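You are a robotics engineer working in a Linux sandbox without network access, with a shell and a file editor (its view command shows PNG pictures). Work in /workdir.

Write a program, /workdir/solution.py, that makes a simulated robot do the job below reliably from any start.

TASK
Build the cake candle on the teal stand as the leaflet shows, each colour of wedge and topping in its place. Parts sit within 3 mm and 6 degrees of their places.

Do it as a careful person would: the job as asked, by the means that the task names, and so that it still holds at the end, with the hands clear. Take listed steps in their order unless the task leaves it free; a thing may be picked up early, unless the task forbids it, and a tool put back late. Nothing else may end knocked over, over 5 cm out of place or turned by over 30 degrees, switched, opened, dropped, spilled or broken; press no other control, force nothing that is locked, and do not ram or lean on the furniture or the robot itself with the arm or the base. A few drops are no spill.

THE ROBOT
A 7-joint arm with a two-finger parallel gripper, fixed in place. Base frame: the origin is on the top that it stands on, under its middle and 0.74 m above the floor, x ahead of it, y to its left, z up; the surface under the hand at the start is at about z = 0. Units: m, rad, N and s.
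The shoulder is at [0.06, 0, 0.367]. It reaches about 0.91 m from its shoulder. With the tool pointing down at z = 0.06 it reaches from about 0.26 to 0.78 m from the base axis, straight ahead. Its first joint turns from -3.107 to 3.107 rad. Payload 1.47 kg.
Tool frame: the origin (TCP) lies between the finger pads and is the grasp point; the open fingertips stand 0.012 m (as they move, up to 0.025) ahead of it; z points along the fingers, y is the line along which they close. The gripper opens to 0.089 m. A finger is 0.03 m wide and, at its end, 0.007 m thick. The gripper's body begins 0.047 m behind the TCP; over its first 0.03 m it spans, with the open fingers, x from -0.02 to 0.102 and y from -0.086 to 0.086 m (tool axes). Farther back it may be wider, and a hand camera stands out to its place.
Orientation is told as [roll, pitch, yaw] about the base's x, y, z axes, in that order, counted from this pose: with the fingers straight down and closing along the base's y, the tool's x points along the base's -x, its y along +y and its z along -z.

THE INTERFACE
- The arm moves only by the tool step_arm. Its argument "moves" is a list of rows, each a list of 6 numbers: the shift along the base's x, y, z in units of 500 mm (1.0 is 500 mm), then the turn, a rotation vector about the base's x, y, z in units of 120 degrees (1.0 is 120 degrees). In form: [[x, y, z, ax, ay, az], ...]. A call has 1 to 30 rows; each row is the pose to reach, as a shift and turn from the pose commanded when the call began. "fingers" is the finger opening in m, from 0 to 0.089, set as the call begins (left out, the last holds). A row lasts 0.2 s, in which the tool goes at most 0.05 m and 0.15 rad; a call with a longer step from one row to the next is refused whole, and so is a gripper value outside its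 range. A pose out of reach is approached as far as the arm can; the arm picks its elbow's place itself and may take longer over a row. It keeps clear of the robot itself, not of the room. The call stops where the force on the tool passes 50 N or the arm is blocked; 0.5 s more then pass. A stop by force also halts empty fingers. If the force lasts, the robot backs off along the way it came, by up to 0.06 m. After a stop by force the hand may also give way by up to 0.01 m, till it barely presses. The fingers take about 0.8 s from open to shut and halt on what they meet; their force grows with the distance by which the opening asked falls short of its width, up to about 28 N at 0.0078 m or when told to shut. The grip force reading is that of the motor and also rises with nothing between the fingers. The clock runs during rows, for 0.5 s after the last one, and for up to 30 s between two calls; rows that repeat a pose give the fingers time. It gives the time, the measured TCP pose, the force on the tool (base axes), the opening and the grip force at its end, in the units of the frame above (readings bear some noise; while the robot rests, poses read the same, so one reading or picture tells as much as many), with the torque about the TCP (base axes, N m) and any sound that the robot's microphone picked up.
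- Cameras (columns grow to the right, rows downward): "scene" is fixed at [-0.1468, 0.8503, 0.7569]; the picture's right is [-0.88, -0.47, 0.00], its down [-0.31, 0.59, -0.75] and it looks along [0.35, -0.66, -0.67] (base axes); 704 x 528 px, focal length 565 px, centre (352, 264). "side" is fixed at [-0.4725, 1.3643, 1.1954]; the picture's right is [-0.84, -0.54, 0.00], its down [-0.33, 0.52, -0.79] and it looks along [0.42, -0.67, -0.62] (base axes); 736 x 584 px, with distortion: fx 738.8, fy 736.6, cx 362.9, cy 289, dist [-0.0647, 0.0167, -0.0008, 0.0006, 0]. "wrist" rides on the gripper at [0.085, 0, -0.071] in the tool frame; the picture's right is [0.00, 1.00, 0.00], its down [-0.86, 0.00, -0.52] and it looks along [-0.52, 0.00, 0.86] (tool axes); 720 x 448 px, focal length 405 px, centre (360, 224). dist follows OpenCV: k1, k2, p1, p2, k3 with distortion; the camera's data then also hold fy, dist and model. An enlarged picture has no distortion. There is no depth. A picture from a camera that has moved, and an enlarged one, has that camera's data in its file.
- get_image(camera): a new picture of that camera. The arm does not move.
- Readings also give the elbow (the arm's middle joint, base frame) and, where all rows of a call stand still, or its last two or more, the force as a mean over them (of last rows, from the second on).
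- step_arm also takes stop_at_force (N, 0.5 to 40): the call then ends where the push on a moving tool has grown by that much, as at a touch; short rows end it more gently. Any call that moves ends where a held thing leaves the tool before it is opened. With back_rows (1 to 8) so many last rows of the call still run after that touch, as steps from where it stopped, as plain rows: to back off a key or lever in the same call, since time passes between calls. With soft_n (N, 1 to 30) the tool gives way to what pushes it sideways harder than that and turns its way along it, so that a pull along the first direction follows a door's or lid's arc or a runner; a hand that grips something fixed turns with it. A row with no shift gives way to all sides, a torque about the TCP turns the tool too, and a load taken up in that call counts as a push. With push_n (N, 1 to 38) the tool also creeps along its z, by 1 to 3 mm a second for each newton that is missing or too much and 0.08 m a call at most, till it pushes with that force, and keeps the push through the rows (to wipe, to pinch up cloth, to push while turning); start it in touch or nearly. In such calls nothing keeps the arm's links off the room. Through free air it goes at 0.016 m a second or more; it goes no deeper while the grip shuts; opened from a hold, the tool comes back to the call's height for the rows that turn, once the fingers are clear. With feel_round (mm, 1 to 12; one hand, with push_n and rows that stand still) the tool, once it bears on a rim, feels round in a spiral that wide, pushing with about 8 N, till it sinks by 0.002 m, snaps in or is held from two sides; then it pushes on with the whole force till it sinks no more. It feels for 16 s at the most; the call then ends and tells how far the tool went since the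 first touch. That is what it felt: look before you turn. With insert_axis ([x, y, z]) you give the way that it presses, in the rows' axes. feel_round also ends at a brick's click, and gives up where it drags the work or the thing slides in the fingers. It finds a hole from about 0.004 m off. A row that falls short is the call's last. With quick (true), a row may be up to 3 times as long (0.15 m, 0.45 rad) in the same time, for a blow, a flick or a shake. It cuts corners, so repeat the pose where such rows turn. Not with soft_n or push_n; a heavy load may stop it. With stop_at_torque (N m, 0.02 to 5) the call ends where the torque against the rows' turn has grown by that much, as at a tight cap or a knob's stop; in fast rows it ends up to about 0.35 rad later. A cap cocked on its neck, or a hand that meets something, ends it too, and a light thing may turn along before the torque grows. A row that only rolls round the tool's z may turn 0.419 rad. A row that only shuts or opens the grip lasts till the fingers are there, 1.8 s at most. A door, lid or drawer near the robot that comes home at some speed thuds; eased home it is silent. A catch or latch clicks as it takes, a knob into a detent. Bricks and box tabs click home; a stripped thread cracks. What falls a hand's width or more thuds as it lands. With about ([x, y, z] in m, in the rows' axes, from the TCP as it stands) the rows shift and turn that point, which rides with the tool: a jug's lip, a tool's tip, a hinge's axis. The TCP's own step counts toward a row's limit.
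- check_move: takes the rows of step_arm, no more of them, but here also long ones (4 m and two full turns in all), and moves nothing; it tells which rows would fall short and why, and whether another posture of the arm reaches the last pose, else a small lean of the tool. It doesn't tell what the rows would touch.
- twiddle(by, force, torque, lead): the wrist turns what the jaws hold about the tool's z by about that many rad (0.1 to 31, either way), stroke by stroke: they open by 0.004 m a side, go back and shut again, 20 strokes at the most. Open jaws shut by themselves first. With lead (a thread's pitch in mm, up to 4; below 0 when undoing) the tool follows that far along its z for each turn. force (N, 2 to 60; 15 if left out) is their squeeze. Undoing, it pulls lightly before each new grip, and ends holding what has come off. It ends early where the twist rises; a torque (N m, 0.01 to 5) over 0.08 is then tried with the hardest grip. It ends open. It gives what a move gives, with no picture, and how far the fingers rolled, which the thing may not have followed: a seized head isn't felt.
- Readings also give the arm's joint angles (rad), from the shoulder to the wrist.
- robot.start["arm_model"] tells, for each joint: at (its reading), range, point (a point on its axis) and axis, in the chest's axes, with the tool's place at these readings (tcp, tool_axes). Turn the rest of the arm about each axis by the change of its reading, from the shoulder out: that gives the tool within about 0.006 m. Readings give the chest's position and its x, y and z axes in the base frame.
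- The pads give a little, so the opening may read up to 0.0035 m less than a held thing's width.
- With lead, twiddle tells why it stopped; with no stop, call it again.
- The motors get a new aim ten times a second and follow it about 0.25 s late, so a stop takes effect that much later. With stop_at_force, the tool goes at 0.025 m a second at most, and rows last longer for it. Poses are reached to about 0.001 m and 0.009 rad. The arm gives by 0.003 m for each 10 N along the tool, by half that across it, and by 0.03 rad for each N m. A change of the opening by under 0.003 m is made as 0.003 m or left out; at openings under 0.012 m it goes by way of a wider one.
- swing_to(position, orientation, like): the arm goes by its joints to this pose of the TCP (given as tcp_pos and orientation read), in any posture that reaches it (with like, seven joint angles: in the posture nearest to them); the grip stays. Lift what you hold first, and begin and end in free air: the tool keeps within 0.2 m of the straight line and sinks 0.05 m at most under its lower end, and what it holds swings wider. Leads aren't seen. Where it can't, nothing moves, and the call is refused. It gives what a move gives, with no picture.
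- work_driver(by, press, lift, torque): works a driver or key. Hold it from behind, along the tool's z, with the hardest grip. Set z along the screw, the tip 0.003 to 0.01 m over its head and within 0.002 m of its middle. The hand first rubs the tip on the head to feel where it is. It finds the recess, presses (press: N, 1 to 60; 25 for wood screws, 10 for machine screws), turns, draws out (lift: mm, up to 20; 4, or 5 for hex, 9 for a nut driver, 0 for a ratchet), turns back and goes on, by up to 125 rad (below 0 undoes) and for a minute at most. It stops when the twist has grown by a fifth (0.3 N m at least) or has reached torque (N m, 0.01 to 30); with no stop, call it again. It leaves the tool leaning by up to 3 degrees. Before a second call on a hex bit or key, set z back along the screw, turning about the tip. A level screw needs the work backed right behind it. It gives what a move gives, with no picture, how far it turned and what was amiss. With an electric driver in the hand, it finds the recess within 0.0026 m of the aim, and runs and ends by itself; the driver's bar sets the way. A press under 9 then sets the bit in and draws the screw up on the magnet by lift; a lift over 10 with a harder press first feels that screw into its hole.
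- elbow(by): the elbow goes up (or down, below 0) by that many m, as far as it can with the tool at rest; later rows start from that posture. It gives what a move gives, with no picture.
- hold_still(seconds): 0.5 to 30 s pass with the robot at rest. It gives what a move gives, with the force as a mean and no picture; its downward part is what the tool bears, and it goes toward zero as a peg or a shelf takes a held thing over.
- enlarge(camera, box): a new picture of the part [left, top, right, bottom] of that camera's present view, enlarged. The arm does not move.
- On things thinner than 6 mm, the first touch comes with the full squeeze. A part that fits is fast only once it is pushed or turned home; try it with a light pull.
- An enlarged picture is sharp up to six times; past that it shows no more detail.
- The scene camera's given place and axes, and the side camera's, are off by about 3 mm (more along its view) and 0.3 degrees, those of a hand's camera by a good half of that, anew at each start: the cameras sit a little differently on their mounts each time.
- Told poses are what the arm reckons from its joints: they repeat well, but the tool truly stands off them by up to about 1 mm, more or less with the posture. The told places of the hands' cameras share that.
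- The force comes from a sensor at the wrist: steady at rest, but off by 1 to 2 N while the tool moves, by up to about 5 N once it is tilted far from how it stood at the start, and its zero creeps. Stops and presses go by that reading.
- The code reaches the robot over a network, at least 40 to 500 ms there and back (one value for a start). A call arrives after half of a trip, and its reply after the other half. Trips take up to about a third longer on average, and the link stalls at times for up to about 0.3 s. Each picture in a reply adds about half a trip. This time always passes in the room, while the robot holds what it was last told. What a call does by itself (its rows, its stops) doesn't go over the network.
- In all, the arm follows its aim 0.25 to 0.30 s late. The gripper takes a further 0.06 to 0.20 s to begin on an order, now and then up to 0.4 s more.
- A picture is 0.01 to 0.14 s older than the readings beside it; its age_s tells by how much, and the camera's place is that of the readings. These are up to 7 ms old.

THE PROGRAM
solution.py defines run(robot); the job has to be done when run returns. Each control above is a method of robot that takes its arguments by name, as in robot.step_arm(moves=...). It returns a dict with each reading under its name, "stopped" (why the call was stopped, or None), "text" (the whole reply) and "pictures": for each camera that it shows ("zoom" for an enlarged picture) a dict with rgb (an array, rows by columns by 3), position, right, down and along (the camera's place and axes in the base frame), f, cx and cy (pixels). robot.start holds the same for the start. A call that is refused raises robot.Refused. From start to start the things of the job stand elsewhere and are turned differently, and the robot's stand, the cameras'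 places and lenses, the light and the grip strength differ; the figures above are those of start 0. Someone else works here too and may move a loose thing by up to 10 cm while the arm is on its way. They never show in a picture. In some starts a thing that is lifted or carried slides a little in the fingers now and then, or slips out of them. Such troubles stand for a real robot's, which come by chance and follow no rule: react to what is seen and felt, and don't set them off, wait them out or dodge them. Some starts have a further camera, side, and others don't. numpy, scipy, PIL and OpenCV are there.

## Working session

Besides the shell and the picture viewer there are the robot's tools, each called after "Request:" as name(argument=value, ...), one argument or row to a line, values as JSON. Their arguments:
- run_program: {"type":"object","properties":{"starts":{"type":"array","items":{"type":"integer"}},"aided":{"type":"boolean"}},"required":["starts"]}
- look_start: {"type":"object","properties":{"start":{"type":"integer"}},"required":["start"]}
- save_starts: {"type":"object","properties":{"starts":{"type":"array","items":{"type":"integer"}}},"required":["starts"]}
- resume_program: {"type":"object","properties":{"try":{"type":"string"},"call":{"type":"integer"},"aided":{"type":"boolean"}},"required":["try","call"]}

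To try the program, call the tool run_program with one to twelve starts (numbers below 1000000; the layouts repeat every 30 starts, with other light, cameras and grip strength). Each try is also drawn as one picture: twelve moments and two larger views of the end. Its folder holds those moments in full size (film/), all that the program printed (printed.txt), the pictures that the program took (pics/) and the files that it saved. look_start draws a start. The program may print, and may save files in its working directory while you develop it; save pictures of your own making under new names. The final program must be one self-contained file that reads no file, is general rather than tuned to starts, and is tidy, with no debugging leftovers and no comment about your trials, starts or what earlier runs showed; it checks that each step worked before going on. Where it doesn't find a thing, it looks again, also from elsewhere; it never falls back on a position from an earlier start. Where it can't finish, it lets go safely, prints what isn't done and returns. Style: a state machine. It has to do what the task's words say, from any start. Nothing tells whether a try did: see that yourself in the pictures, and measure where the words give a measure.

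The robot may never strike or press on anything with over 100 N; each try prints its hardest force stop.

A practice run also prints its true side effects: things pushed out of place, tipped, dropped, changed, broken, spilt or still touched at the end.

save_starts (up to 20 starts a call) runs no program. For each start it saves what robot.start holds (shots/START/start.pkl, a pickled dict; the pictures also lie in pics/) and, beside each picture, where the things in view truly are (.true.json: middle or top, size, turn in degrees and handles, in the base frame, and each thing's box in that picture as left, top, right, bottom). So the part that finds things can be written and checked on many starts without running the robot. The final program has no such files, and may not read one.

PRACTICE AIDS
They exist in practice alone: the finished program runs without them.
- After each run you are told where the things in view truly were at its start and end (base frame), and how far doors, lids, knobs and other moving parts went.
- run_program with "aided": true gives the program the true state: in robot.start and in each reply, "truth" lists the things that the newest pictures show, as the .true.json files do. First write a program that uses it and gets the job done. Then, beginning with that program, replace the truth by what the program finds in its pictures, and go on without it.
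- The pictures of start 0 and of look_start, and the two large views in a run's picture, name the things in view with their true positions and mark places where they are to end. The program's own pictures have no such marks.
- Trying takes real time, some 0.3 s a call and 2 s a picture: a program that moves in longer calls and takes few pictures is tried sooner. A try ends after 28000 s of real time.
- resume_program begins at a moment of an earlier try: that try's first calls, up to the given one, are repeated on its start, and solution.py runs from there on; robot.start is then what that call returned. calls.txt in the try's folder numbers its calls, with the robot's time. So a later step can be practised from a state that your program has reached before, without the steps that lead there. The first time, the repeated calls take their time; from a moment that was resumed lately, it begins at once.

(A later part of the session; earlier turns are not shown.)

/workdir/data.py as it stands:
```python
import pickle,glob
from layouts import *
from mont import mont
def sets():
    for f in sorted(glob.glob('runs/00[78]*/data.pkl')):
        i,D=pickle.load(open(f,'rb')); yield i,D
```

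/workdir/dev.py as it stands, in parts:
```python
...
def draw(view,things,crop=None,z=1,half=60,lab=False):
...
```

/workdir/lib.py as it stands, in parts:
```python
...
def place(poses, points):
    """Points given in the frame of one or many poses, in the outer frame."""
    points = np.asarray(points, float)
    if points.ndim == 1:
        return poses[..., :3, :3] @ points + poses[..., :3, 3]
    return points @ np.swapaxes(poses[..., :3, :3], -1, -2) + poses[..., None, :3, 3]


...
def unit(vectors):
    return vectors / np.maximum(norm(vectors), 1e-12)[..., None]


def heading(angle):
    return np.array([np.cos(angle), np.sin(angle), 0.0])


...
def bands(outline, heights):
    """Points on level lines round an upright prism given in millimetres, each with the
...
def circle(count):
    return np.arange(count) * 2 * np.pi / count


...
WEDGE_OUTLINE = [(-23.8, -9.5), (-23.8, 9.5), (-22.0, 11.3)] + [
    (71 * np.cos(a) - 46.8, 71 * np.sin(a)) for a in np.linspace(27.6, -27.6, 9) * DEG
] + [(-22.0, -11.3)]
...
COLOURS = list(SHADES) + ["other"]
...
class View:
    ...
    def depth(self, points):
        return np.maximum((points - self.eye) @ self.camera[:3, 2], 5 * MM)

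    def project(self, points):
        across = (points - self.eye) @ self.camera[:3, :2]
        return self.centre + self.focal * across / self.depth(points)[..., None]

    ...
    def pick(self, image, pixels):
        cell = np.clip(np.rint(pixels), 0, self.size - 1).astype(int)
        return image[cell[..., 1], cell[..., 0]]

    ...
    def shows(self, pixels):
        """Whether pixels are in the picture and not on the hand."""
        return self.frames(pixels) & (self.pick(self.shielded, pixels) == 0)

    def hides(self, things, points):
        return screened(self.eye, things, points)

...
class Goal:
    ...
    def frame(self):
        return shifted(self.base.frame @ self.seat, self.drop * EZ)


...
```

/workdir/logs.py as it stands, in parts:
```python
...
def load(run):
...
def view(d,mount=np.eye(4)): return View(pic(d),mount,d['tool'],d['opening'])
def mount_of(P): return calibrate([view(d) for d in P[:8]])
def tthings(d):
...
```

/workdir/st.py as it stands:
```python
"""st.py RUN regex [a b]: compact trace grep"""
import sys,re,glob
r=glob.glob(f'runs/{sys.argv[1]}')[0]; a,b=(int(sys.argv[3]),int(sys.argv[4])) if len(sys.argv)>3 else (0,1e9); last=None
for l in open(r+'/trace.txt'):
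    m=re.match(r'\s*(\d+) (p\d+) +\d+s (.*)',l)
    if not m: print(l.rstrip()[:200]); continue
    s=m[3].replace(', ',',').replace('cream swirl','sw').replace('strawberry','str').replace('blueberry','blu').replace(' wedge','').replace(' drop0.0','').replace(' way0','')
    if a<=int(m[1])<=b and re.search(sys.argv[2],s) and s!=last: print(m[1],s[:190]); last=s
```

Request:
run_program(
  starts=[168,134,122,124,128,131,132,133],
  aided=true,
)

```text
start 168: the program ran to its end; ended at 577 s after 182 calls; force stops 0; side effects: none; picture: runs/015_start168/film.png
truly, at the start (base frame, m): pink wax cake wedge middle [0.439, -0.333, 0.024], turned -61.0 degrees; wax strawberry middle [0.656, -0.397, 0.018], turned -9.0 degrees; brown wax cake wedge middle [0.354, -0.09, 0.024], turned -76.0 degrees; wax cream swirl middle [0.43, 0.064, 0.017], turned -12.0 degrees; yellow wax cake wedge middle [0.323, -0.337, 0.024], turned 36.0 degrees; wax blueberry middle [0.57, -0.177, 0.009], turned -51.0 degrees; pink wax cake wedge middle [0.697, -0.3, 0.024], turned -144.0 degrees; wax strawberry middle [0.616, -0.344, 0.018], turned -143.0 degrees; brown wax cake wedge middle [0.257, 0.048, 0.024], turned 116.0 degrees; wax cream swirl middle [0.526, -0.32, 0.017], turned -138.0 degrees; yellow wax cake wedge middle [0.87, -0.22, 0.024], turned 88.0 degrees; wax blueberry middle [0.566, -0.27, 0.013], turned -3.0 degrees; cream centre candle middle [0.332, 0.149, 0.045], turned -139.0 degrees; purple wax flower middle [0.375, -0.243, 0.007], turned -163.0 degrees; teal cake stand middle [0.488, -0.177, 0.018], turned -45.0 degrees; green dinner candle middle [0.236, 0.16, 0.067], turned -45.0 degrees
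truly, at the end (base frame, m): pink wax cake wedge middle [0.52, -0.143, 0.054], turned 45.0 degrees; wax strawberry middle [0.656, -0.397, 0.018], turned -9.0 degrees; brown wax cake wedge middle [0.476, -0.132, 0.054], turned 105.0 degrees; wax cream swirl middle [0.43, 0.064, 0.017], turned -12.0 degrees; yellow wax cake wedge middle [0.534, -0.188, 0.054], turned -15.0 degrees; wax blueberry middle [0.57, -0.177, 0.009], turned -51.0 degrees; pink wax cake wedge middle [0.456, -0.209, 0.054], turned -135.0 degrees; wax strawberry middle [0.616, -0.344, 0.018], turned -143.0 degrees; brown wax cake wedge middle [0.501, -0.221, 0.054], turned -75.0 degrees; wax cream swirl middle [0.526, -0.32, 0.017], turned -138.0 degrees; yellow wax cake wedge middle [0.877, -0.215, 0.024], turned 104.0 degrees; wax blueberry middle [0.566, -0.27, 0.013], turned -3.0 degrees; cream centre candle middle [0.332, 0.149, 0.045], turned -139.0 degrees; purple wax flower middle [0.375, -0.243, 0.007], turned -163.0 degrees; teal cake stand middle [0.488, -0.177, 0.018], turned -45.0 degrees; leaflet middle [0.718, 0.024, 0.133], turned -48.0 degrees
The pink wedge slipped out of the fingers.
Not done: a strawberry of step 5 is not in its place.
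Not done: a cream swirl of step 5 is not in its place.
Not done: a blueberry of step 5 is not in its place.
Not done: a strawberry of step 5 is not in its place.
Not done: a cream swirl of step 5 is not in its place.
Not done: a yellow wedge of step 3 is not in its place.
Not done: a blueberry of step 5 is not in its place.
Not done: a candle of step 4 is not in its place.
Not done: a flower of step 6 is not in its place.

start 134: the program ran to its end; ended at 817 s after 451 calls; force stops 0; side effects: none; picture: runs/015_start134/film.png
truly, at the start (base frame, m): pink wax cake wedge middle [0.662, 0.02, 0.024], turned 84.0 degrees; wax strawberry middle [0.246, -0.42, 0.012], turned -58.0 degrees; brown wax cake wedge middle [0.483, -0.055, 0.024], turned 22.0 degrees; wax cream swirl middle [0.289, -0.298, 0.017], turned 35.0 degrees; yellow wax cake wedge middle [0.739, -0.456, 0.024], turned -155.0 degrees; wax blueberry middle [0.132, -0.553, 0.013], turned 107.0 degrees; pink wax cake wedge middle [0.134, -0.282, 0.024], turned 163.0 degrees; wax strawberry middle [0.371, -0.052, 0.018], turned -78.0 degrees; brown wax cake wedge middle [0.64, -0.157, 0.024], turned -104.0 degrees; wax cream swirl middle [0.146, -0.178, 0.017], turned -14.0 degrees; yellow wax cake wedge middle [0.256, -0.205, 0.024], turned 11.0 degrees; wax blueberry middle [0.413, -0.35, 0.013], turned 131.0 degrees; cream centre candle middle [0.559, -0.25, 0.045], turned 120.0 degrees; purple wax flower middle [0.186, -0.077, 0.007], turned -78.0 degrees; topping rack middle [0.227, -0.369, 0.009], turned -179.0 degrees; teal cake stand middle [0.43, -0.22, 0.018], turned 180.0 degrees
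truly, at the end (base frame, m): pink wax cake wedge middle [0.43, -0.267, 0.054], turned -90.0 degrees; wax strawberry middle [0.246, -0.42, 0.012], turned -58.0 degrees; brown wax cake wedge middle [0.47, -0.243, 0.054], turned -30.0 degrees; wax cream swirl middle [0.476, -0.247, 0.078], turned 123.0 degrees; yellow wax cake wedge middle [0.391, -0.244, 0.054], turned -150.0 degrees; wax blueberry middle [0.386, -0.247, 0.074], turned 76.0 degrees; pink wax cake wedge middle [0.43, -0.174, 0.054], turned 90.0 degrees; wax strawberry middle [0.43, -0.168, 0.079], turned -64.0 degrees; brown wax cake wedge middle [0.39, -0.197, 0.054], turned 150.0 degrees; wax cream swirl middle [0.384, -0.194, 0.078], turned -89.0 degrees; yellow wax cake wedge middle [0.469, -0.197, 0.054], turned 30.0 degrees; wax blueberry middle [0.474, -0.194, 0.074], turned -137.0 degrees; cream centre candle middle [0.43, -0.22, 0.075], turned 150.0 degrees; purple wax flower middle [0.186, -0.077, 0.007], turned -78.0 degrees; teal cake stand middle [0.43, -0.22, 0.018], turned 180.0 degrees; topping rack middle [0.227, -0.369, 0.009], turned -179.0 degrees
Not done: a strawberry of step 5 is not in its place.
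Not done: a flower of step 6 is not in its place.

start 122: the program ran to its end; ended at 692 s after 343 calls; force stops 0; side effects: none; picture: runs/015_start122/film.png
truly, at the start (base frame, m): pink wax cake wedge middle [0.182, 0.626, 0.024], turned 19.0 degrees; wax strawberry middle [0.509, 0.217, 0.018], turned -3.0 degrees; brown wax cake wedge middle [0.133, 0.282, 0.024], turned -17.0 degrees; wax cream swirl middle [0.433, 0.626, 0.017], turned -73.0 degrees; yellow wax cake wedge middle [0.207, 0.762, 0.024], turned 54.0 degrees; wax blueberry middle [0.412, 0.476, 0.013], turned -140.0 degrees; pink wax cake wedge middle [0.33, 0.264, 0.024], turned 161.0 degrees; wax strawberry middle [0.372, 0.045, 0.018], turned 159.0 degrees; brown wax cake wedge middle [0.281, 0.66, 0.024], turned -11.0 degrees; wax cream swirl middle [0.215, 0.156, 0.017], turned 58.0 degrees; yellow wax cake wedge middle [0.139, 0.454, 0.024], turned 176.0 degrees; wax blueberry middle [0.235, 0.353, 0.013], turned 140.0 degrees; cream centre candle middle [0.353, 0.627, 0.045], turned 8.0 degrees; purple wax flower middle [0.539, 0.161, 0.007], turned -64.0 degrees; topping rack middle [0.41, 0.28, 0.009], turned -90.0 degrees; leaflet middle [0.579, 0.505, 0.133], turned -90.0 degrees
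truly, at the end (base frame, m): pink wax cake wedge middle [0.317, 0.48, 0.054], turned 0.0 degrees; wax strawberry middle [0.323, 0.48, 0.079], turned -108.0 degrees; brown wax cake wedge middle [0.293, 0.519, 0.054], turned 61.0 degrees; wax cream swirl middle [0.295, 0.525, 0.078], turned -117.0 degrees; yellow wax cake wedge middle [0.247, 0.52, 0.054], turned 120.0 degrees; wax blueberry middle [0.244, 0.525, 0.074], turned -80.0 degrees; pink wax cake wedge middle [0.225, 0.48, 0.054], turned -180.0 degrees; wax strawberry middle [0.219, 0.48, 0.079], turned 53.0 degrees; brown wax cake wedge middle [0.247, 0.44, 0.054], turned -120.0 degrees; wax cream swirl middle [0.245, 0.435, 0.078], turned 42.0 degrees; yellow wax cake wedge middle [0.294, 0.44, 0.054], turned -60.0 degrees; wax blueberry middle [0.297, 0.434, 0.074], turned 110.0 degrees; cream centre candle middle [0.271, 0.479, 0.075], turned -142.0 degrees; purple wax flower middle [0.272, 0.48, 0.105], turned -150.0 degrees; teal cake stand middle [0.27, 0.48, 0.018], turned -90.0 degrees; topping rack middle [0.41, 0.28, 0.009], turned -90.0 degrees
The cake is built.

start 124: the program ran to its end; ended at 844 s after 350 calls; force stops 0; side effects: none; picture: runs/015_start124/film.png
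truly, at the start (base frame, m): pink wax cake wedge middle [0.586, 0.004, 0.024], turned 151.0 degrees; wax strawberry middle [0.313, -0.298, 0.018], turned 28.0 degrees; brown wax cake wedge middle [0.404, 0.268, 0.024], turned 34.0 degrees; wax cream swirl middle [0.28, -0.026, 0.017], turned -96.0 degrees; yellow wax cake wedge middle [0.747, 0.146, 0.024], turned 10.0 degrees; wax blueberry middle [0.3, 0.082, 0.013], turned 147.0 degrees; pink wax cake wedge middle [0.227, 0.106, 0.024], turned -144.0 degrees; wax strawberry middle [0.67, 0.118, 0.018], turned -115.0 degrees; brown wax cake wedge middle [0.663, 0.236, 0.024], turned 123.0 degrees; wax cream swirl middle [0.28, -0.109, 0.017], turned -139.0 degrees; yellow wax cake wedge middle [0.393, -0.063, 0.024], turned -14.0 degrees; wax blueberry middle [0.341, 0.012, 0.013], turned 85.0 degrees; cream centre candle middle [0.343, 0.165, 0.045], turned 110.0 degrees; purple wax flower middle [0.355, -0.371, 0.007], turned -131.0 degrees; teal cake stand middle [0.46, 0.078, 0.018], turned -135.0 degrees
truly, at the end (base frame, m): pink wax cake wedge middle [0.493, 0.045, 0.054], turned -44.0 degrees; wax strawberry middle [0.422, 0.115, 0.079], turned -78.0 degrees; brown wax cake wedge middle [0.415, 0.065, 0.054], turned -165.0 degrees; wax cream swirl middle [0.509, 0.092, 0.078], turned 85.0 degrees; yellow wax cake wedge middle [0.448, 0.033, 0.054], turned -105.0 degrees; wax blueberry middle [0.473, 0.127, 0.074], turned -63.0 degrees; pink wax cake wedge middle [0.426, 0.11, 0.054], turned 135.0 degrees; wax strawberry middle [0.497, 0.041, 0.079], turned 75.0 degrees; brown wax cake wedge middle [0.504, 0.09, 0.054], turned 15.0 degrees; wax cream swirl middle [0.41, 0.063, 0.078], turned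 -80.0 degrees; yellow wax cake wedge middle [0.471, 0.122, 0.054], turned 75.0 degrees; wax blueberry middle [0.447, 0.027, 0.074], turned -124.0 degrees; cream centre candle middle [0.46, 0.078, 0.075], turned -159.0 degrees; purple wax flower middle [0.459, 0.079, 0.105], turned 105.0 degrees; teal cake stand middle [0.46, 0.078, 0.018], turned -135.0 degrees; topping rack middle [0.417, -0.163, 0.009], turned -135.0 degrees
The cake is built.

start 128: the program ran to its end; ended at 893 s after 361 calls; force stops 0; side effects: none; picture: runs/015_start128/film.png
truly, at the start (base frame, m): pink wax cake wedge middle [0.732, 0.128, 0.024], turned -90.0 degrees; wax strawberry middle [0.528, -0.068, 0.018], turned -118.0 degrees; brown wax cake wedge middle [0.258, 0.077, 0.024], turned -85.0 degrees; wax cream swirl middle [0.576, -0.001, 0.017], turned 27.0 degrees; yellow wax cake wedge middle [0.486, 0.108, 0.024], turned 26.0 degrees; wax blueberry middle [0.198, -0.039, 0.013], turned -163.0 degrees; pink wax cake wedge middle [0.158, -0.292, 0.024], turned 56.0 degrees; wax strawberry middle [0.316, -0.174, 0.018], turned -114.0 degrees; brown wax cake wedge middle [0.318, 0.209, 0.024], turned 102.0 degrees; wax cream swirl middle [0.331, -0.373, 0.017], turned 143.0 degrees; yellow wax cake wedge middle [0.183, -0.207, 0.024], turned -129.0 degrees; wax blueberry middle [0.274, -0.052, 0.013], turned 23.0 degrees; cream centre candle middle [0.564, 0.159, 0.045], turned -156.0 degrees; purple wax flower middle [0.232, -0.13, 0.007], turned -36.0 degrees; teal cake stand middle [0.389, 0.007, 0.018], turned -135.0 degrees; green dinner candle middle [0.725, 0.259, 0.067], turned -135.0 degrees
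truly, at the end (base frame, m): pink wax cake wedge middle [0.356, 0.04, 0.054], turned 135.0 degrees; wax strawberry middle [0.426, -0.031, 0.079], turned 108.0 degrees; brown wax cake wedge middle [0.433, 0.019, 0.054], turned 15.0 degrees; wax cream swirl middle [0.339, -0.005, 0.078], turned 87.0 degrees; yellow wax cake wedge middle [0.4, 0.051, 0.054], turned 75.0 degrees; wax blueberry middle [0.403, 0.057, 0.074], turned -59.0 degrees; pink wax cake wedge middle [0.422, -0.026, 0.054], turned -45.0 degrees; wax strawberry middle [0.352, 0.045, 0.079], turned -130.0 degrees; brown wax cake wedge middle [0.344, -0.004, 0.054], turned -165.0 degrees; wax cream swirl middle [0.438, 0.02, 0.078], turned 142.0 degrees; yellow wax cake wedge middle [0.377, -0.037, 0.054], turned -105.0 degrees; wax blueberry middle [0.375, -0.043, 0.074], turned -68.0 degrees; cream centre candle middle [0.389, 0.008, 0.075], turned 24.0 degrees; purple wax flower middle [0.39, 0.008, 0.105], turned 45.0 degrees; teal cake stand middle [0.389, 0.007, 0.018], turned -135.0 degrees; leaflet middle [0.639, -0.17, 0.133], turned -132.0 degrees
There is no way to a place for the strawberry - it is put straight down.
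The cake is built.

start 131: the program ran to its end; ended at 726 s after 336 calls; force stops 0; side effects: none; picture: runs/015_start131/film.png
truly, at the start (base frame, m): pink wax cake wedge middle [0.585, 0.311, 0.024], turned -83.0 degrees; wax strawberry middle [0.305, 0.118, 0.018], turned 177.0 degrees; brown wax cake wedge middle [0.2, 0.093, 0.024], turned 90.0 degrees; wax cream swirl middle [0.355, -0.161, 0.017], turned -24.0 degrees; yellow wax cake wedge middle [0.427, 0.45, 0.024], turned 153.0 degrees; wax blueberry middle [0.186, -0.035, 0.013], turned 108.0 degrees; pink wax cake wedge middle [0.194, -0.134, 0.024], turned 156.0 degrees; wax strawberry middle [0.324, 0.192, 0.018], turned -9.0 degrees; brown wax cake wedge middle [0.774, 0.339, 0.024], turned -91.0 degrees; wax cream swirl middle [0.4, -0.127, 0.017], turned 45.0 degrees; yellow wax cake wedge middle [0.391, 0.107, 0.024], turned -144.0 degrees; wax blueberry middle [0.338, 0.314, 0.013], turned -40.0 degrees; cream centre candle middle [0.561, 0.523, 0.045], turned 119.0 degrees; purple wax flower middle [0.285, 0.039, 0.007], turned 99.0 degrees; teal cake stand middle [0.46, 0.219, 0.018], turned -135.0 degrees; topping rack middle [0.417, -0.021, 0.009], turned -135.0 degrees
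truly, at the end (base frame, m): pink wax cake wedge middle [0.427, 0.252, 0.054], turned 136.0 degrees; wax strawberry middle [0.423, 0.256, 0.079], turned -168.0 degrees; brown wax cake wedge middle [0.505, 0.231, 0.054], turned 15.0 degrees; wax cream swirl middle [0.51, 0.233, 0.078], turned 128.0 degrees; yellow wax cake wedge middle [0.448, 0.175, 0.054], turned -105.0 degrees; wax blueberry middle [0.446, 0.17, 0.074], turned 18.0 degrees; pink wax cake wedge middle [0.492, 0.187, 0.054], turned -45.0 degrees; wax strawberry middle [0.497, 0.183, 0.079], turned -98.0 degrees; brown wax cake wedge middle [0.415, 0.208, 0.054], turned -165.0 degrees; wax cream swirl middle [0.41, 0.206, 0.078], turned 30.0 degrees; yellow wax cake wedge middle [0.471, 0.264, 0.054], turned 75.0 degrees; wax blueberry middle [0.473, 0.27, 0.074], turned 95.0 degrees; cream centre candle middle [0.459, 0.219, 0.075], turned 88.0 degrees; purple wax flower middle [0.459, 0.219, 0.105], turned 165.0 degrees; teal cake stand middle [0.46, 0.219, 0.018], turned -135.0 degrees; topping rack middle [0.417, -0.021, 0.009], turned -135.0 degrees
The cake is built.

start 132: the program ran to its end; ended at 481 s after 254 calls; force stops 0; side effects: none; picture: runs/015_start132/film.png
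truly, at the start (base frame, m): pink wax cake wedge middle [0.748, 0.339, 0.024], turned 13.0 degrees; wax strawberry middle [0.22, 0.078, 0.018], turned -135.0 degrees; brown wax cake wedge middle [0.396, 0.358, 0.024], turned 157.0 degrees; wax cream swirl middle [0.295, 0.056, 0.017], turned 175.0 degrees; yellow wax cake wedge middle [0.522, 0.467, 0.024], turned -135.0 degrees; wax blueberry middle [0.349, -0.015, 0.013], turned -8.0 degrees; pink wax cake wedge middle [0.228, -0.129, 0.024], turned 64.0 degrees; wax strawberry middle [0.613, 0.281, 0.018], turned -76.0 degrees; brown wax cake wedge middle [0.566, 0.126, 0.024], turned 25.0 degrees; wax cream swirl middle [0.307, 0.26, 0.017], turned -73.0 degrees; yellow wax cake wedge middle [0.392, 0.072, 0.024], turned -105.0 degrees; wax blueberry middle [0.303, 0.327, 0.013], turned -69.0 degrees; cream centre candle middle [0.641, 0.374, 0.045], turned -149.0 degrees; purple wax flower middle [0.196, 0.13, 0.007], turned -63.0 degrees; topping rack middle [0.417, -0.021, 0.009], turned -135.0 degrees; leaflet middle [0.672, -0.008, 0.133], turned -135.0 degrees
truly, at the end (base frame, m): pink wax cake wedge middle [0.427, 0.251, 0.054], turned 135.0 degrees; wax strawberry middle [0.22, 0.078, 0.018], turned -135.0 degrees; brown wax cake wedge middle [0.415, 0.206, 0.054], turned -165.0 degrees; wax cream swirl middle [0.295, 0.056, 0.017], turned 175.0 degrees; yellow wax cake wedge middle [0.448, 0.174, 0.054], turned -104.0 degrees; wax blueberry middle [0.349, -0.015, 0.013], turned -8.0 degrees; pink wax cake wedge middle [0.493, 0.187, 0.054], turned -45.0 degrees; wax strawberry middle [0.613, 0.281, 0.018], turned -76.0 degrees; brown wax cake wedge middle [0.505, 0.231, 0.054], turned 16.0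 degrees; wax cream swirl middle [0.307, 0.26, 0.017], turned -73.0 degrees; yellow wax cake wedge middle [0.481, 0.107, 0.021], turned 27.0 degrees; wax blueberry middle [0.303, 0.327, 0.013], turned -69.0 degrees; cream centre candle middle [0.641, 0.374, 0.045], turned -149.0 degrees; purple wax flower middle [0.196, 0.13, 0.007], turned -63.0 degrees; teal cake stand middle [0.459, 0.219, 0.018], turned -135.0 degrees; topping rack middle [0.417, -0.021, 0.009], turned -135.0 degrees
The yellow wedge slipped out of the fingers.
Not done: a strawberry of step 5 is not in its place.
Not done: a cream swirl of step 5 is not in its place.
Not done: a blueberry of step 5 is not in its place.
Not done: a strawberry of step 5 is not in its place.
Not done: a cream swirl of step 5 is not in its place.
Not done: a yellow wedge of step 3 is not in its place.
Not done: a blueberry of step 5 is not in its place.
Not done: a candle of step 4 is not in its place.
Not done: a flower of step 6 is not in its place.

start 133: the program ran to its end; ended at 816 s after 387 calls; force stops 0; side effects: none; picture: runs/015_start133/film.png
truly, at the start (base frame, m): pink wax cake wedge middle [-0.001, 0.579, 0.024], turned 6.0 degrees; wax strawberry middle [0.335, 0.009, 0.018], turned 137.0 degrees; brown wax cake wedge middle [0.166, 0.333, 0.024], turned 142.0 degrees; wax cream swirl middle [0.06, 0.515, 0.017], turned -106.0 degrees; yellow wax cake wedge middle [0.364, 0.528, 0.024], turned 66.0 degrees; wax blueberry middle [0.499, 0.162, 0.013], turned 24.0 degrees; pink wax cake wedge middle [0.041, 0.433, 0.024], turned -172.0 degrees; wax strawberry middle [0.186, 0.207, 0.018], turned 44.0 degrees; brown wax cake wedge middle [0.281, 0.73, 0.024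], turned -174.0 degrees; wax cream swirl middle [0.241, 0.24, 0.017], turned 91.0 degrees; yellow wax cake wedge middle [0.269, 0.348, 0.024], turned 5.0 degrees; wax blueberry middle [0.1, 0.449, 0.013], turned 16.0 degrees; cream centre candle middle [0.232, 0.649, 0.045], turned -159.0 degrees; purple wax flower middle [0.285, 0.12, 0.007], turned -148.0 degrees
truly, at the end (base frame, m): pink wax cake wedge middle [0.174, 0.48, 0.054], turned -180.0 degrees; wax strawberry middle [0.272, 0.48, 0.079], turned 33.0 degrees; brown wax cake wedge middle [0.197, 0.44, 0.054], turned -120.0 degrees; wax cream swirl middle [0.194, 0.435, 0.078], turned 179.0 degrees; yellow wax cake wedge middle [0.244, 0.439, 0.054], turned -60.0 degrees; wax blueberry middle [0.246, 0.434, 0.074], turned 113.0 degrees; pink wax cake wedge middle [0.266, 0.48, 0.054], turned 0.0 degrees; wax strawberry middle [0.168, 0.479, 0.079], turned -135.0 degrees; brown wax cake wedge middle [0.243, 0.52, 0.054], turned 60.0 degrees; wax cream swirl middle [0.245, 0.524, 0.078], turned 16.0 degrees; yellow wax cake wedge middle [0.197, 0.52, 0.054], turned 119.0 degrees; wax blueberry middle [0.194, 0.525, 0.074], turned 81.0 degrees; cream centre candle middle [0.22, 0.479, 0.075], turned 170.0 degrees; purple wax flower middle [0.22, 0.48, 0.105], turned -150.0 degrees; teal cake stand middle [0.22, 0.48, 0.018], turned -90.0 degrees; topping rack middle [0.36, 0.28, 0.009], turned -90.0 degrees
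The brown wedge slipped out of the fingers.
The cake is built.
```

```bash
cd /workdir; python3 score.py 015 | cut -c1-260; echo; python3 st.py 015_start168 'plan|grip|TOUCH|SLIP|near|held|found|STOP|short' 100 190 | head -40; echo; python3 st.py 015_start134 'str.*(2[34].,-4)|TOUCH|near' 0 460 | head -70
```

```text
015_start122 L2 OK (worst 2.0mm 1deg) | align1 inspe11 searc0 appro15 grip15 carry15 relea15 stop0 ref0  691s 138s
015_start124 L4 OK (worst 1.6mm 1deg) | align1 inspe10 searc0 appro15 grip15 carry16 relea15 stop0 ref1  842s 154s
015_start128 L8 OK (worst 1.5mm 0deg) | align2 inspe10 searc0 appro17 grip17 carry16 relea16 stop0 ref0  890s 164s
015_start131 L11 OK (worst 1.3mm 1deg) | align1 inspe9 searc0 appro15 grip15 carry15 relea15 stop0 ref0  724s 147s
015_start132 L12 BAD strawberry 201.9mm 0deg; swirl 130.6mm 0deg; blueberry 216.4mm 0deg; strawberry 165.0mm 0deg; swirl 213.0mm 0deg; yellow wax 92.5mm 179deg; blueberry 189.1mm 0deg; centre candle 240.9mm 0deg; flower 294.4mm 12deg (worst 1.5mm 1deg) | align
015_start133 L13 OK (worst 1.4mm 1deg) | align1 inspe12 searc1 appro18 grip17 carry18 relea16 stop1 ref0  815s 161s
015_start134 L14 BAD strawberry 104.0mm 0deg; flower 299.3mm 18deg (worst 1.4mm 0deg) | align1 inspe32 searc31 appro12 grip12 carry12 relea12 stop0 ref0  816s 165s
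015_start168 L18 BAD strawberry 218.7mm 0deg; swirl 113.7mm 0deg; blueberry 73.6mm 82deg; strawberry 231.4mm 0deg; swirl 205.2mm 0deg; yellow wax 93.5mm 180deg; blueberry 148.0mm 82deg; centre candle 362.6mm 0deg; flower 163.5mm 2deg (worst 1.7mm 0deg) | align

103 grip 47.60 48.00 [-0.86,-0.23,0.24]
107 held 0.72 <pink [520,-143,113] t1 y45 ERR [-0.7,1.2,0.4] t0 dy0.4> [0.08,0.0,0.21] 0.69
110 short 0.17 [0.53,-0.4,0.17]
117 plan <pink [522,-142,54] t0 y45 ERR [0.4,0.6,0.1] t0 dy0.5> 6 <cost1.2 w48 op64 place0 goal [521,-143,31] t0> None
120 near True room 3.82
124 grip 47.60 48.00 [-0.51,-0.19,-0.2]
127 held 0.71 <pink [520,-143,114] t1 y45 ERR [-0.2,1.2,0.8] t0 dy0.0> [0.07,-0.04,-0.75] 0.59
130 short 1.22 [-0.21,-0.17,1.22]
134 plan <brown [356,-91,24] t0 y-75 ERR [1.6,-0.7,-0.5] t0 dy0.7> 8 <cost1.0 w48 op64 place0 goal [474,-131,30] t0> None
137 near True room 15.00
141 grip 47.60 48.00 [0.69,0.04,0.64]
144 held 0.62 <brown [474,-131,113] t3 y105 ERR [0.3,0.8,1.0] t3 dy0.0> [-1.43,0.44,0.56] 3.23
147 short 0.14 [0.45,-0.09,0.14]
151 plan <yellow [870,-218,24] t0 y88 ERR [-0.1,1.6,-0.5] t0 dy0.1> 10 None <cost8.9 w56 op72 place46 goal [408,-384,0] t0>
156 near True room 4.94
160 grip 48.00 55.77 [0.17,0.05,0.91]
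162 plan <yellow [870,-220,24] t0 y88 ERR [-0.3,0.2,-0.5] t0 dy0.1> 10 None <cost7.9 w56 op72 place46 goal [408,-384,0] t0>
165 near False room -1000.00
165 plan <yellow [877,-215,24] t0 y104 ERR [0.2,0.2,-0.5] t0 dy0.1> 10 None None
168 plan <yellow [878,-214,24] t0 y104 ERR [1.0,1.4,-0.5] t0 dy0.1> 10 None None
171 plan <yellow [878,-216,24] t0 y104 ERR [0.6,-0.8,-0.5] t0 dy0.4> 10 None None
174 plan <yellow [879,-213,24] t0 y104 ERR [1.6,1.8,-0.5] t0 dy0.2> 10 None None

27 near True room 15.00
63 near True room 11.08
83 near True room 15.00
118 near True room 11.58
136 near True room 15.00
195 near True room 6.94
221 near True room 10.07
242 near True room 14.60
262 near True room 7.38
```

```bash
cd /workdir; python3 st.py 015_start132 'plan|grip|TOUCH|SLIP|found|STOP|gone' 100 260 | head -30; echo; grep -n -B12 -A3 "divert False" runs/015_start128/trace.txt | cut -c1-170 | head -40;  grep -h "STOPPED\|SLIP" runs/01[2345]*/trace.txt | cut -c1-170
```

```text
108 plan <pink [230,-129,24] t0 y65 ERR [1.9,0.1,-0.5] t0 dy0.9> 6 <cost3.4 w48 op64 place20 goal [493,189,30] t0> None
115 grip 47.60 48.00 [0.35,-0.15,0.13]
125 plan <brown [566,126,23] t0 y25 ERR [-0.3,-0.2,-0.5] t0 dy-0.1> 8 <cost1.1 w48 op64 place0 goal [505,233,29] t0> None
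132 grip 47.60 48.00 [0.61,-0.57,-0.36]
143 plan <yellow [391,73,24] t0 y-105 ERR [-0.7,0.9,-0.5] t0 dy-0.1> 10 <cost7.9 w48 op64 place32 goal [471,264,30] t0> None
150 grip 47.60 48.00 [-0.32,0.19,-0.11]
152 STOPPED swing_to the held thing left the tool; the commanded pose is now the measured one
152 SLIP <yellow [391,73,24] t0 y-105 ERR [-0.6,1.1,-0.5] t0 dy-0.1>
158 found <yellow [466,97,24] t0 y-59 ERR [-12.2,-8.0,2.5] t90 dy-78.2>
158 plan <yellow [466,97,24] t0 y-59 ERR [-12.2,-8.0,2.5] t90 dy-78.2> 10 <cost8.2 w48 op64 place45 goal [471,264,30] t0> None
172 found <yellow [476,93,24] t0 y100 ERR [-1.9,-12.5,2.5] t90 dy81.4>
172 plan <yellow [476,93,24] t0 y100 ERR [-1.9,-12.5,2.5] t90 dy81.4> 10 <cost8.9 w48 op64 place32 goal [471,264,30] t0> None
198 found <yellow [479,86,24] t0 y41 ERR [0.6,-18.8,2.5] t90 dy21.5>
198 plan <yellow [479,86,24] t0 y41 ERR [0.6,-18.8,2.5] t90 dy21.5> 10 <cost8.0 w48 op64 place32 goal [471,264,30] t0> None
207 found <yellow [470,105,23] t0 y20 ERR [-7.6,-0.2,2.5] t90 dy0.8>
207 plan <yellow [470,105,23] t0 y20 ERR [-7.6,-0.2,2.5] t90 dy0.8> 10 <cost9.0 w48 op64 way45 place45 goal [471,264,30] t0> None
210 plan <yellow [475,111,24] t0 y-81 ERR [-2.8,5.6,2.5] t90 dy-99.8> 10 None <cost1.5 w66 op82 place5 goal [444,420,0] t0>
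213 plan <yellow [478,109,23] t0 y-18 ERR [0.1,4.0,2.5] t90 dy-36.6> 10 <cost8.2 w48 op64 place45 goal [471,264,30] t0> None
217 plan <yellow [474,108,24] t0 y12 ERR [-4.1,3.4,2.5] t90 dy-7.2> 10 <cost8.8 w48 op64 way45 place45 goal [471,264,30] t0> None
220 plan <yellow [475,109,24] t0 y-82 ERR [-2.9,4.1,2.5] t90 dy-101.2> 10 None <cost1.7 w66 op82 place5 goal [444,420,0] t0>
223 plan <yellow [482,109,24] t0 y-146 ERR [4.5,4.3,2.5] t90 dy-164.8> 10 <cost7.9 w48 op64 place32 goal [471,264,30] t0> None
230 grip 40.80 48.00 [0.82,-0.26,1.59]
232 plan <yellow [481,107,24] t0 y-139 ERR [3.3,2.2,2.5] t90 dy-158.4> 10 <cost7.8 w48 op64 place32 goal [471,264,30] t0> None
241 found <yellow [475,110,24] t0 y37 ERR [-5.7,2.7,2.5] t90 dy9.6>
241 plan <yellow [475,110,24] t0 y37 ERR [-5.7,2.7,2.5] t90 dy9.6> 10 None <cost1.9 w48 op64 way63 place0 goal [444,420,0] t0>
244 plan <yellow [478,109,23] t0 y20 ERR [-3.0,1.6,2.5] t90 dy-7.5> 10 <cost8.6 w48 op64 way45 place45 goal [471,264,30] t0> None
247 plan <yellow [477,113,24] t0 y-83 ERR [-3.7,5.6,2.5] t90 dy-109.7> 10 None <cost1.3 w66 op82 place10 goal [444,420,0] t0>

 151 p34    121s STOPPED step_arm stopped in row 4: the held thing left the tool; the commanded pose is now the measured one
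 151 p34    121s SLIP <yellow wedge [869, -219, 24] t0 y88 ERR [-0.6, 0.8, -0.5] t0 dy-0.5>
 127 p28     56s STOPPED step_arm stopped in row 4: the held thing left the tool; the commanded pose is now the measured one
 127 p28     56s SLIP <brown wedge [348, 156, 24] t0 y-32 ERR [0.5, 0.3, -0.5] t0 dy-0.1>
 150 p33     62s STOPPED step_arm stopped in row 4: the held thing left the tool; the commanded pose is now the measured one
 150 p33     62s SLIP <yellow wedge [264, 57, 23] t0 y-117 ERR [-0.8, -0.3, -0.5] t0 dy0.4>
 152 p31     57s STOPPED swing_to the held thing left the tool; the commanded pose is now the measured one
 152 p31     57s SLIP <yellow wedge [391, 73, 24] t0 y-105 ERR [-0.6, 1.1, -0.5] t0 dy-0.1>
 115 p26     53s STOPPED step_arm stopped in row 4: the held thing left the tool; the commanded pose is now the measured one
 115 p26     53s SLIP <brown wedge [280, 730, 24] t0 y-174 ERR [-0.8, 0.4, -0.5] t0 dy0.5>
  93 p21     55s STOPPED swing_to the held thing left the tool; the commanded pose is now the measured one
  93 p21     55s SLIP <pink wedge [439, -332, 24] t0 y-61 ERR [0.3, 0.7, -0.5] t0 dy-0.4>
```

```bash
cd /workdir; cat > tmp/t1.py <<'E'
import sys; sys.path.insert(0,'/workdir')
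from logs import *
P=load('015_start132'); M=mount_of(P); T=[]
for d in P:
    if d['n']>152 and d['cam']=='wrist':
        v=view(d,M); t=[t for t in d['truth'] if 'yellow' in t['name'] and t['tilt']>10]
        if t: print(d['n'],t[0]['centre'],t[0]['yaw'],t[0]['tilt'],t[0].get('size'),round(float(v.depth(np.array(t[0]['centre']))),2)); T.append(draw(v,[],np.array(t[0]['centre']),1,110))
T=T[:12]; print([t.shape for t in T][:1])
cv2.imwrite('tmp/a.png',np.vstack([np.hstack(T[k:k+4]) for k in (0,4,8)]))
print(t[0])
E
python3 tmp/t1.py; cat dev.py | head -50
```

```text
155 [0.478, 0.105, 0.021] 19.0 90 [0.048, 0.066, 0.047] 0.24
158 [0.478, 0.105, 0.021] 19.0 90 [0.048, 0.066, 0.047] 0.21
163 [0.478, 0.105, 0.021] 19.0 90 [0.048, 0.066, 0.047] 0.21
166 [0.478, 0.105, 0.021] 19.0 90 [0.048, 0.066, 0.047] 0.3
169 [0.478, 0.105, 0.021] 19.0 90 [0.048, 0.066, 0.047] 0.3
172 [0.478, 0.105, 0.021] 19.0 90 [0.048, 0.066, 0.047] 0.31
175 [0.478, 0.105, 0.021] 19.0 90 [0.048, 0.066, 0.047] 0.21
178 [0.478, 0.105, 0.021] 19.0 90 [0.048, 0.066, 0.047] 0.3
181 [0.478, 0.105, 0.021] 19.0 90 [0.048, 0.066, 0.047] 0.31
184 [0.478, 0.105, 0.021] 19.0 90 [0.048, 0.066, 0.047] 0.3
188 [0.478, 0.105, 0.021] 19.0 90 [0.048, 0.066, 0.047] 0.18
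191 [0.478, 0.105, 0.021] 19.0 90 [0.048, 0.066, 0.047] 0.42
194 [0.478, 0.105, 0.021] 19.0 90 [0.048, 0.066, 0.047] 0.44
198 [0.478, 0.105, 0.021] 19.0 90 [0.048, 0.066, 0.047] 0.36
201 [0.478, 0.105, 0.021] 19.0 90 [0.048, 0.066, 0.047] 0.21
204 [0.478, 0.105, 0.021] 19.0 90 [0.048, 0.066, 0.047] 0.3
207 [0.478, 0.105, 0.021] 19.0 90 [0.048, 0.066, 0.047] 0.31
210 [0.478, 0.105, 0.021] 19.0 90 [0.048, 0.066, 0.047] 0.2
213 [0.478, 0.105, 0.021] 19.0 90 [0.048, 0.066, 0.047] 0.17
217 [0.478, 0.105, 0.021] 19.0 90 [0.048, 0.066, 0.047] 0.13
220 [0.478, 0.105, 0.021] 19.0 90 [0.048, 0.066, 0.047] 0.2
223 [0.478, 0.105, 0.021] 19.0 90 [0.048, 0.066, 0.047] 0.17
226 [0.478, 0.105, 0.021] 19.0 90 [0.048, 0.066, 0.047] 0.21
235 [0.481, 0.107, 0.021] 27.0 90 [0.048, 0.066, 0.047] 0.21
238 [0.481, 0.107, 0.021] 27.0 90 [0.048, 0.066, 0.047] 0.3
241 [0.481, 0.107, 0.021] 27.0 90 [0.048, 0.066, 0.047] 0.3
244 [0.481, 0.107, 0.021] 27.0 90 [0.048, 0.066, 0.047] 0.12
247 [0.481, 0.107, 0.021] 27.0 90 [0.048, 0.066, 0.047] 0.2
250 [0.481, 0.107, 0.021] 27.0 90 [0.048, 0.066, 0.047] 0.17
252 [0.481, 0.107, 0.021] 27.0 90 [0.048, 0.066, 0.047] 0.37
254 [0.481, 0.107, 0.021] 27.0 90 [0.048, 0.066, 0.047] 0.37
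[(220, 220, 3)]
{'name': 'yellow wax cake wedge', 'centre': [0.481, 0.107, 0.021], 'size': [0.048, 0.066, 0.047], 'yaw': 27.0, 'tilt': 90, 'foot_top_z': [-0.02, 0.061]}
from data import *
from lib import *
import lib, time
PAL=np.array([(150,190,220),(0,110,255),(255,255,255),(0,0,0),(30,50,110),(200,140,255),(0,230,230),(0,0,255),(255,0,0),(200,0,160),(180,180,60),(0,255,0)],np.uint8)
import cv2
def views_of(D,tags=None,mount=np.eye(4)): return [View(d['pic'],mount,d['tool'],d['opening']) for d in D if d['tag']!='scene' and (tags is None or d['tag'] in tags)]
def draw(view,things,crop=None,z=1,half=60,lab=False):
    im=(PAL[view.labels] if lab else view.rgb[:,:,::-1]).copy(); o=np.zeros(2)
    if crop is not None:
        o=np.round(view.project(crop))-half
        im=cv2.warpAffine(im,np.array([[1,0,-o[0]],[0,1,-o[1]]],float),(2*half,2*half))
    im=cv2.resize(im,None,fx=z,fy=z,interpolation=cv2.INTER_CUBIC) if z!=1 else im
    for t in things:
        for pcs in [t.kind.painted]+[[h] for h in t.kind.holes]:
            for u in view.outline(t.frame,pcs,70 if pcs is t.kind.painted else 12)[1]:
                u=(u-o+.5)*z-.5
                if abs(u).max()<5000: cv2.circle(im,tuple(np.round(u).astype(int).tolist()),1 if z>1 else 0,(0,255,0),-1)
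    return im
def true_things(i):
    L=layout(i); out=[]
    for n,p,yaw,tilt,h in L['parts']:
        out.append(Thing(KINDS[n],flat_pose(p[0],p[1],0,yaw) if tilt<5 else KINDS[n].resting(p,turn(yaw*EZ)@turn(tilt*DEG*EY))))
    return out,Thing(STAND,L['stand']),Thing(RACK,L['rack'])
FLAT=freedom([.005*EX,.005*EY],[.1*EZ])
```

View /workdir/tmp/a.png

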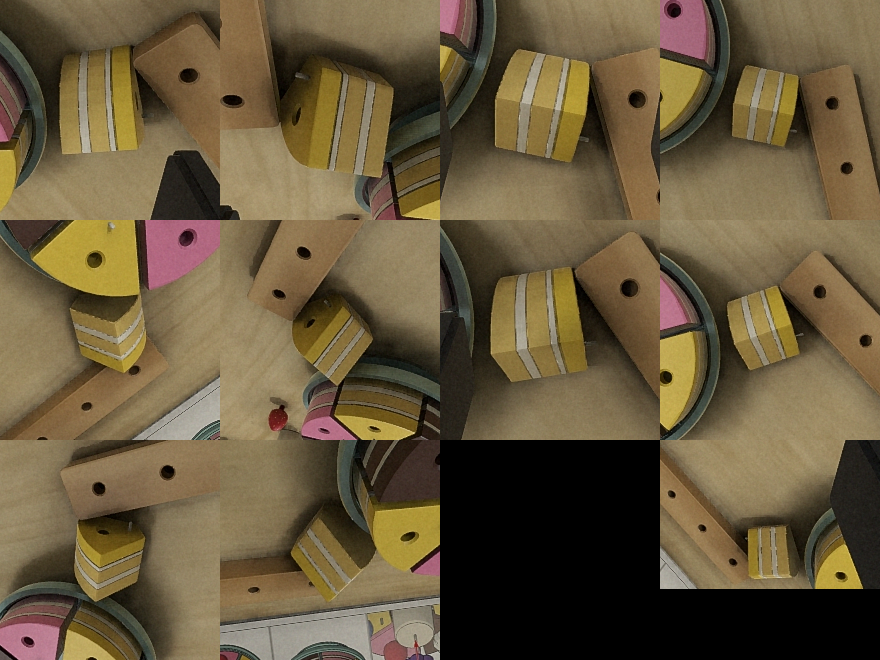

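```bash
cd /workdir; cat > tmp/t3.py <<'E'
import sys,glob,collections; sys.path.insert(0,'/workdir')
from logs import *
C=collections.defaultdict(collections.Counter); SAT=collections.defaultdict(list); SH=collections.defaultdict(list)
for r in sorted(glob.glob('runs/015*')+glob.glob('runs/014*'))[::2]:
    P=load(r[5:]); M=mount_of(P)
    for d in P[8:45]:
        if d['cam']!='wrist': continue
        v=view(d,M); T=tthings(d); hsv=cv2.cvtColor(cv2.GaussianBlur(v.rgb,(0,0),.8),cv2.COLOR_RGB2HSV)
        smooth = cv2.GaussianBlur(v.rgb.astype(np.float32), (0, 0), 0.8); red, green, blue = np.moveaxis(np.log(smooth + 4), 2, 0)
        shades = np.dstack([red - green, green - blue, green]); some = shades[::4, ::4].reshape(-1, 3); wooden = np.all((some > (0.03, 0.2, 4.0)) & (some < (0.3, 0.58, 5.5)), 1); shades -= np.median(some[wooden], 0)
        for t in T:
            if t.kind.family not in('wedge','candle') or t.tilt>1 or t.frame[2,3]>.001 or v.depth(t.middle)>.33: continue
            s={}
            for z in (5.5,13.3,21,27.5,35):
                L=bands(WEDGE_OUTLINE if t.kind.family=='wedge' else [21*heading(a)[:2] for a in circle(30)],(z,)); p=place(t.frame,L[:,0]); n=L[:,2]@t.frame[:3,:3].T
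                ok=((unit(v.eye-p)*n).sum(1)>.45)&v.shows(v.project(p))&~v.hides([o for o in T if o is not t],p)
                if ok.sum()<4: continue
                for l in v.pick(v.labels,v.project(p[ok])): C[t.kind.name,z][COLOURS[l]]+=1
                s[z]=np.median(v.pick(hsv,v.project(p[ok]))[:,1]); SH[t.kind.name,z].append(np.median(v.pick(shades,v.project(p[ok])),0))
            if 35 in s and 5.5 in s: SAT[t.kind.name].append(s[35]-s[5.5])
for k in sorted(C):
    n=sum(C[k].values()); print(k,n,[(a,round(b/n,2)) for a,b in C[k].most_common(4)],np.round(np.percentile(SH[k],[10,50,90],axis=0).T,2).tolist() if k[1] in(5.5,13.3) else '')
for k in SAT: print(k,len(SAT[k]),np.percentile(SAT[k],[0,5,50,95]))
E
python3 tmp/t3.py
```

```text
('brown wedge', 5.5) 424 [('brown', 0.6), ('red', 0.2), ('rack', 0.12), ('other', 0.05)] [[0.23, 0.26, 0.31], [0.08, 0.14, 0.26], [-1.72, -1.35, -1.17]]
('brown wedge', 13.3) 431 [('white', 0.54), ('wood', 0.44), ('rack', 0.01), ('brown', 0.0)] [[-0.06, -0.0, 0.02], [-0.15, -0.08, -0.03], [-0.63, -0.28, 0.01]]
('brown wedge', 21) 415 [('brown', 0.62), ('rack', 0.33), ('red', 0.03), ('wood', 0.02)] 
('brown wedge', 27.5) 434 [('white', 0.48), ('wood', 0.42), ('brown', 0.06), ('rack', 0.03)] 
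('brown wedge', 35) 447 [('brown', 0.85), ('wood', 0.1), ('rack', 0.05), ('other', 0.0)] 
('candle', 5.5) 269 [('wood', 0.7), ('white', 0.29), ('teal', 0.01)] [[-0.04, 0.0, 0.02], [-0.09, -0.02, 0.02], [-0.75, -0.45, -0.2]]
('candle', 13.3) 289 [('wood', 0.69), ('white', 0.31)] [[-0.04, -0.0, 0.02], [-0.1, -0.02, 0.01], [-0.55, -0.32, -0.07]]
('candle', 21) 294 [('wood', 0.67), ('white', 0.33)] 
('candle', 27.5) 293 [('wood', 0.62), ('white', 0.38)] 
('candle', 35) 278 [('wood', 0.56), ('white', 0.44)] 
('pink wedge', 5.5) 182 [('pink', 0.8), ('brown', 0.2)] [[0.24, 0.24, 0.29], [-0.33, -0.31, -0.16], [-0.78, -0.44, -0.35]]
('pink wedge', 13.3) 188 [('white', 0.67), ('wood', 0.21), ('brown', 0.11), ('pink', 0.01)] [[-0.06, -0.02, 0.01], [-0.19, -0.17, -0.01], [-0.37, -0.0, 0.09]]
('pink wedge', 21) 184 [('pink', 0.95), ('brown', 0.05)] 
('pink wedge', 27.5) 190 [('white', 0.46), ('brown', 0.35), ('wood', 0.13), ('pink', 0.07)] 
('pink wedge', 35) 196 [('pink', 0.99), ('brown', 0.01), ('wood', 0.01)] 
('yellow wedge', 5.5) 481 [('yellow', 0.86), ('other', 0.1), ('wood', 0.03), ('rack', 0.01)] [[0.05, 0.09, 0.13], [0.29, 0.36, 0.48], [-0.85, -0.55, -0.18]]
('yellow wedge', 13.3) 475 [('wood', 0.51), ('white', 0.43), ('yellow', 0.05), ('rack', 0.02)] [[-0.05, -0.01, 0.04], [-0.13, -0.06, 0.1], [-0.52, -0.28, 0.05]]
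('yellow wedge', 21) 476 [('yellow', 0.96), ('wood', 0.03), ('rack', 0.01), ('other', 0.0)] 
('yellow wedge', 27.5) 497 [('wood', 0.58), ('white', 0.3), ('yellow', 0.11), ('rack', 0.02)] 
('yellow wedge', 35) 553 [('yellow', 1.0), ('wood', 0.0)] 
yellow wedge 36 [21.5   22.25  36.    43.625]
candle 35 [-37.   -20.55 -11.     4.75]
pink wedge 14 [ 6.     6.975 26.    34.   ]
brown wedge 32 [-37.    -34.225 -22.75   -4.1  ]
```

```bash
cd /workdir; grep -n "found <straw" runs/015_start134/trace.txt | cut -c1-150; python3 st.py 015_start134 'plan|gone|found|SEARCH' 215 330 | head -30; grep -n -A3 -B14 "divert" runs/015_start128/trace.txt | cut -c1-170 | head -50
```

```text
15:  20 p9      29s found <strawberry [371, -53, 18] t0 y0 ERR [-0.4, -0.8, -0.5] t0>
16:  20 p9      29s found <strawberry [913, -302, 13] t122 y-35 ERR [542.1, -250.4, -5.0] t0>
170: 159 p33     69s found <strawberry [909, -273, 13] t122 y-108 ERR [537.8, -221.1, -5.0] t0>
296: 285 p57    126s found <strawberry [915, -276, 13] t122 y72 ERR [485.4, -107.7, -66.0] t0>
303: 293 p59    127s found <strawberry [913, -284, 13] t122 y93 ERR [483.0, -116.0, -66.0] t0>
310: 299 p61    129s found <strawberry [916, -289, 13] t122 y-20 ERR [485.8, -120.9, -66.0] t0>
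317: 306 p63    130s found <strawberry [914, -271, 13] t122 y71 ERR [484.1, -103.2, -66.0] t0>
326: 315 p66    132s found <strawberry [911, -289, 13] t122 y-49 ERR [481.0, -121.2, -66.0] t0>
335: 325 p69    134s found <strawberry [911, -287, 13] t122 y-51 ERR [481.2, -118.9, -66.0] t0>
342: 332 p71    135s found <strawberry [914, -272, 13] t122 y73 ERR [484.2, -103.7, -66.0] t0>
351: 341 p74    138s found <strawberry [911, -289, 13] t122 y-49 ERR [480.9, -121.1, -66.0] t0>
360: 351 p77    140s found <strawberry [910, -287, 13] t122 y-130 ERR [479.9, -118.6, -66.0] t0>
369: 360 p80    142s found <strawberry [922, -268, 13] t122 y78 ERR [491.8, -100.0, -66.0] t0>
376: 368 p82    144s found <strawberry [913, -285, 13] t122 y89 ERR [483.1, -116.6, -66.0] t0>
383: 374 p84    146s found <strawberry [912, -282, 13] t122 y71 ERR [481.9, -114.3, -66.0] t0>
390: 380 p86    147s found <strawberry [916, -288, 13] t122 y-18 ERR [486.3, -120.1, -66.0] t0>
395: 384 p87    149s found <strawberry [930, -262, 13] t122 y-21 ERR [499.8, -93.8, -66.0] t0>
404: 395 p90    151s found <strawberry [914, -284, 13] t122 y125 ERR [484.3, -116.2, -66.0] t0>
415: 409 p94    155s found <strawberry [912, -314, 13] t122 y-39 ERR [482.2, -146.4, -66.0] t0>
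422: 415 p96    157s found <strawberry [926, -281, 13] t122 y74 ERR [495.9, -112.5, -66.0] t0>
431: 424 p99    159s found <strawberry [927, -295, 13] t122 y-17 ERR [497.3, -127.1, -66.0] t0>
440: 433 p102   161s found <strawberry [931, -297, 13] t122 y-17 ERR [501.0, -128.8, -66.0] t0>
445: 439 p103   163s found <strawberry [939, -271, 13] t122 y-38 ERR [509.4, -103.0, -66.0] t0>
218 plan <blu [132,-553,14] t0 y-73 ERR [-0.4,-0.5,0.7] t0> 5 <cost2.3 w20 op36 place10 goal [385,-247,62] t0> None
239 plan <sw [290,-298,17] t0 y-0 ERR [0.8,0.4,-0.5] t0> 9 <cost2.2 w23 op39 place0 goal [476,-247,62] t0> None
259 plan <blu [412,-351,14] t0 y-1 ERR [-0.7,-0.9,0.7] t0> 11 <cost1.0 w20 op36 place0 goal [475,-195,61] t0> None
282 -- SEARCH
285 found <str [915,-276,13] t122 y72 ERR [485.4,-107.7,-66.0] t0>
289 -- SEARCH
293 found <str [913,-284,13] t122 y93 ERR [483.0,-116.0,-66.0] t0>
296 -- SEARCH
299 found <str [916,-289,13] t122 y-20 ERR [485.8,-120.9,-66.0] t0>
303 -- SEARCH
306 found <str [914,-271,13] t122 y71 ERR [484.1,-103.2,-66.0] t0>
309 -- SEARCH
315 found <str [911,-289,13] t122 y-49 ERR [481.0,-121.2,-66.0] t0>
319 -- SEARCH
325 found <str [911,-287,13] t122 y-51 ERR [481.2,-118.9,-66.0] t0>
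329 -- SEARCH
192- 187 p39     79s -- CHOOSE
193- 187 p39     79s -- INSPECT
194- 190 p40     80s relocate 2 0.91 0.93 0.14 <strawberry [330, -250, 29] t71 y84 ERR [1.0, 0.4, 1.0] t70>
195- 190 p40     80s -- CHOOSE
196- 190 p40     82s plan <strawberry [330, -250, 29] t71 y84 ERR [1.0, 0.4, 1.0] t70> 1 <cost5.6 w23 op39 way0 place71 goal [352, 45, 61] t0 drop0.0> None
197- 190 p40     82s -- APPROACH
198- 193 p41     84s relocate 3 0.92 0.92 0.29 <strawberry [330, -250, 29] t72 y84 ERR [0.8, -0.0, 1.0] t70>
199- 193 p41     84s near True room 4.93
200- 193 p41     84s -- GRIP
201- 197 p41     84s grip 22.70 22.90 [0.09, -0.03, -0.39]
202- 198 p41     84s -- CARRY
203- 202 p42     84s held 0.74 <strawberry [353, 46, 123] t1 y-106 ERR [0.9, 1.4, 0.1] t5> [0.7, 0.11, -1.68] 0.91
204- 202 p42     85s cake 0.25 [-1.92, -3.87, -0.22] <stand [387, 4, 18] t0 y-135 ERR [-1.7, -3.3, -0.2] t0 dy-0.2>
205- 202 p42     85s -- DIVERT
206: 202 p42     85s divert None
207- 203 p42     85s -- RELEASE
208- 205 p42     85s -- CHECK
209- 206 p43     87s cake 0.51 [-0.08, -1.12, 1.05] <stand [389, 6, 19] t0 y-135 ERR [0.2, -0.6, 1.1] t0 dy-0.2>
```

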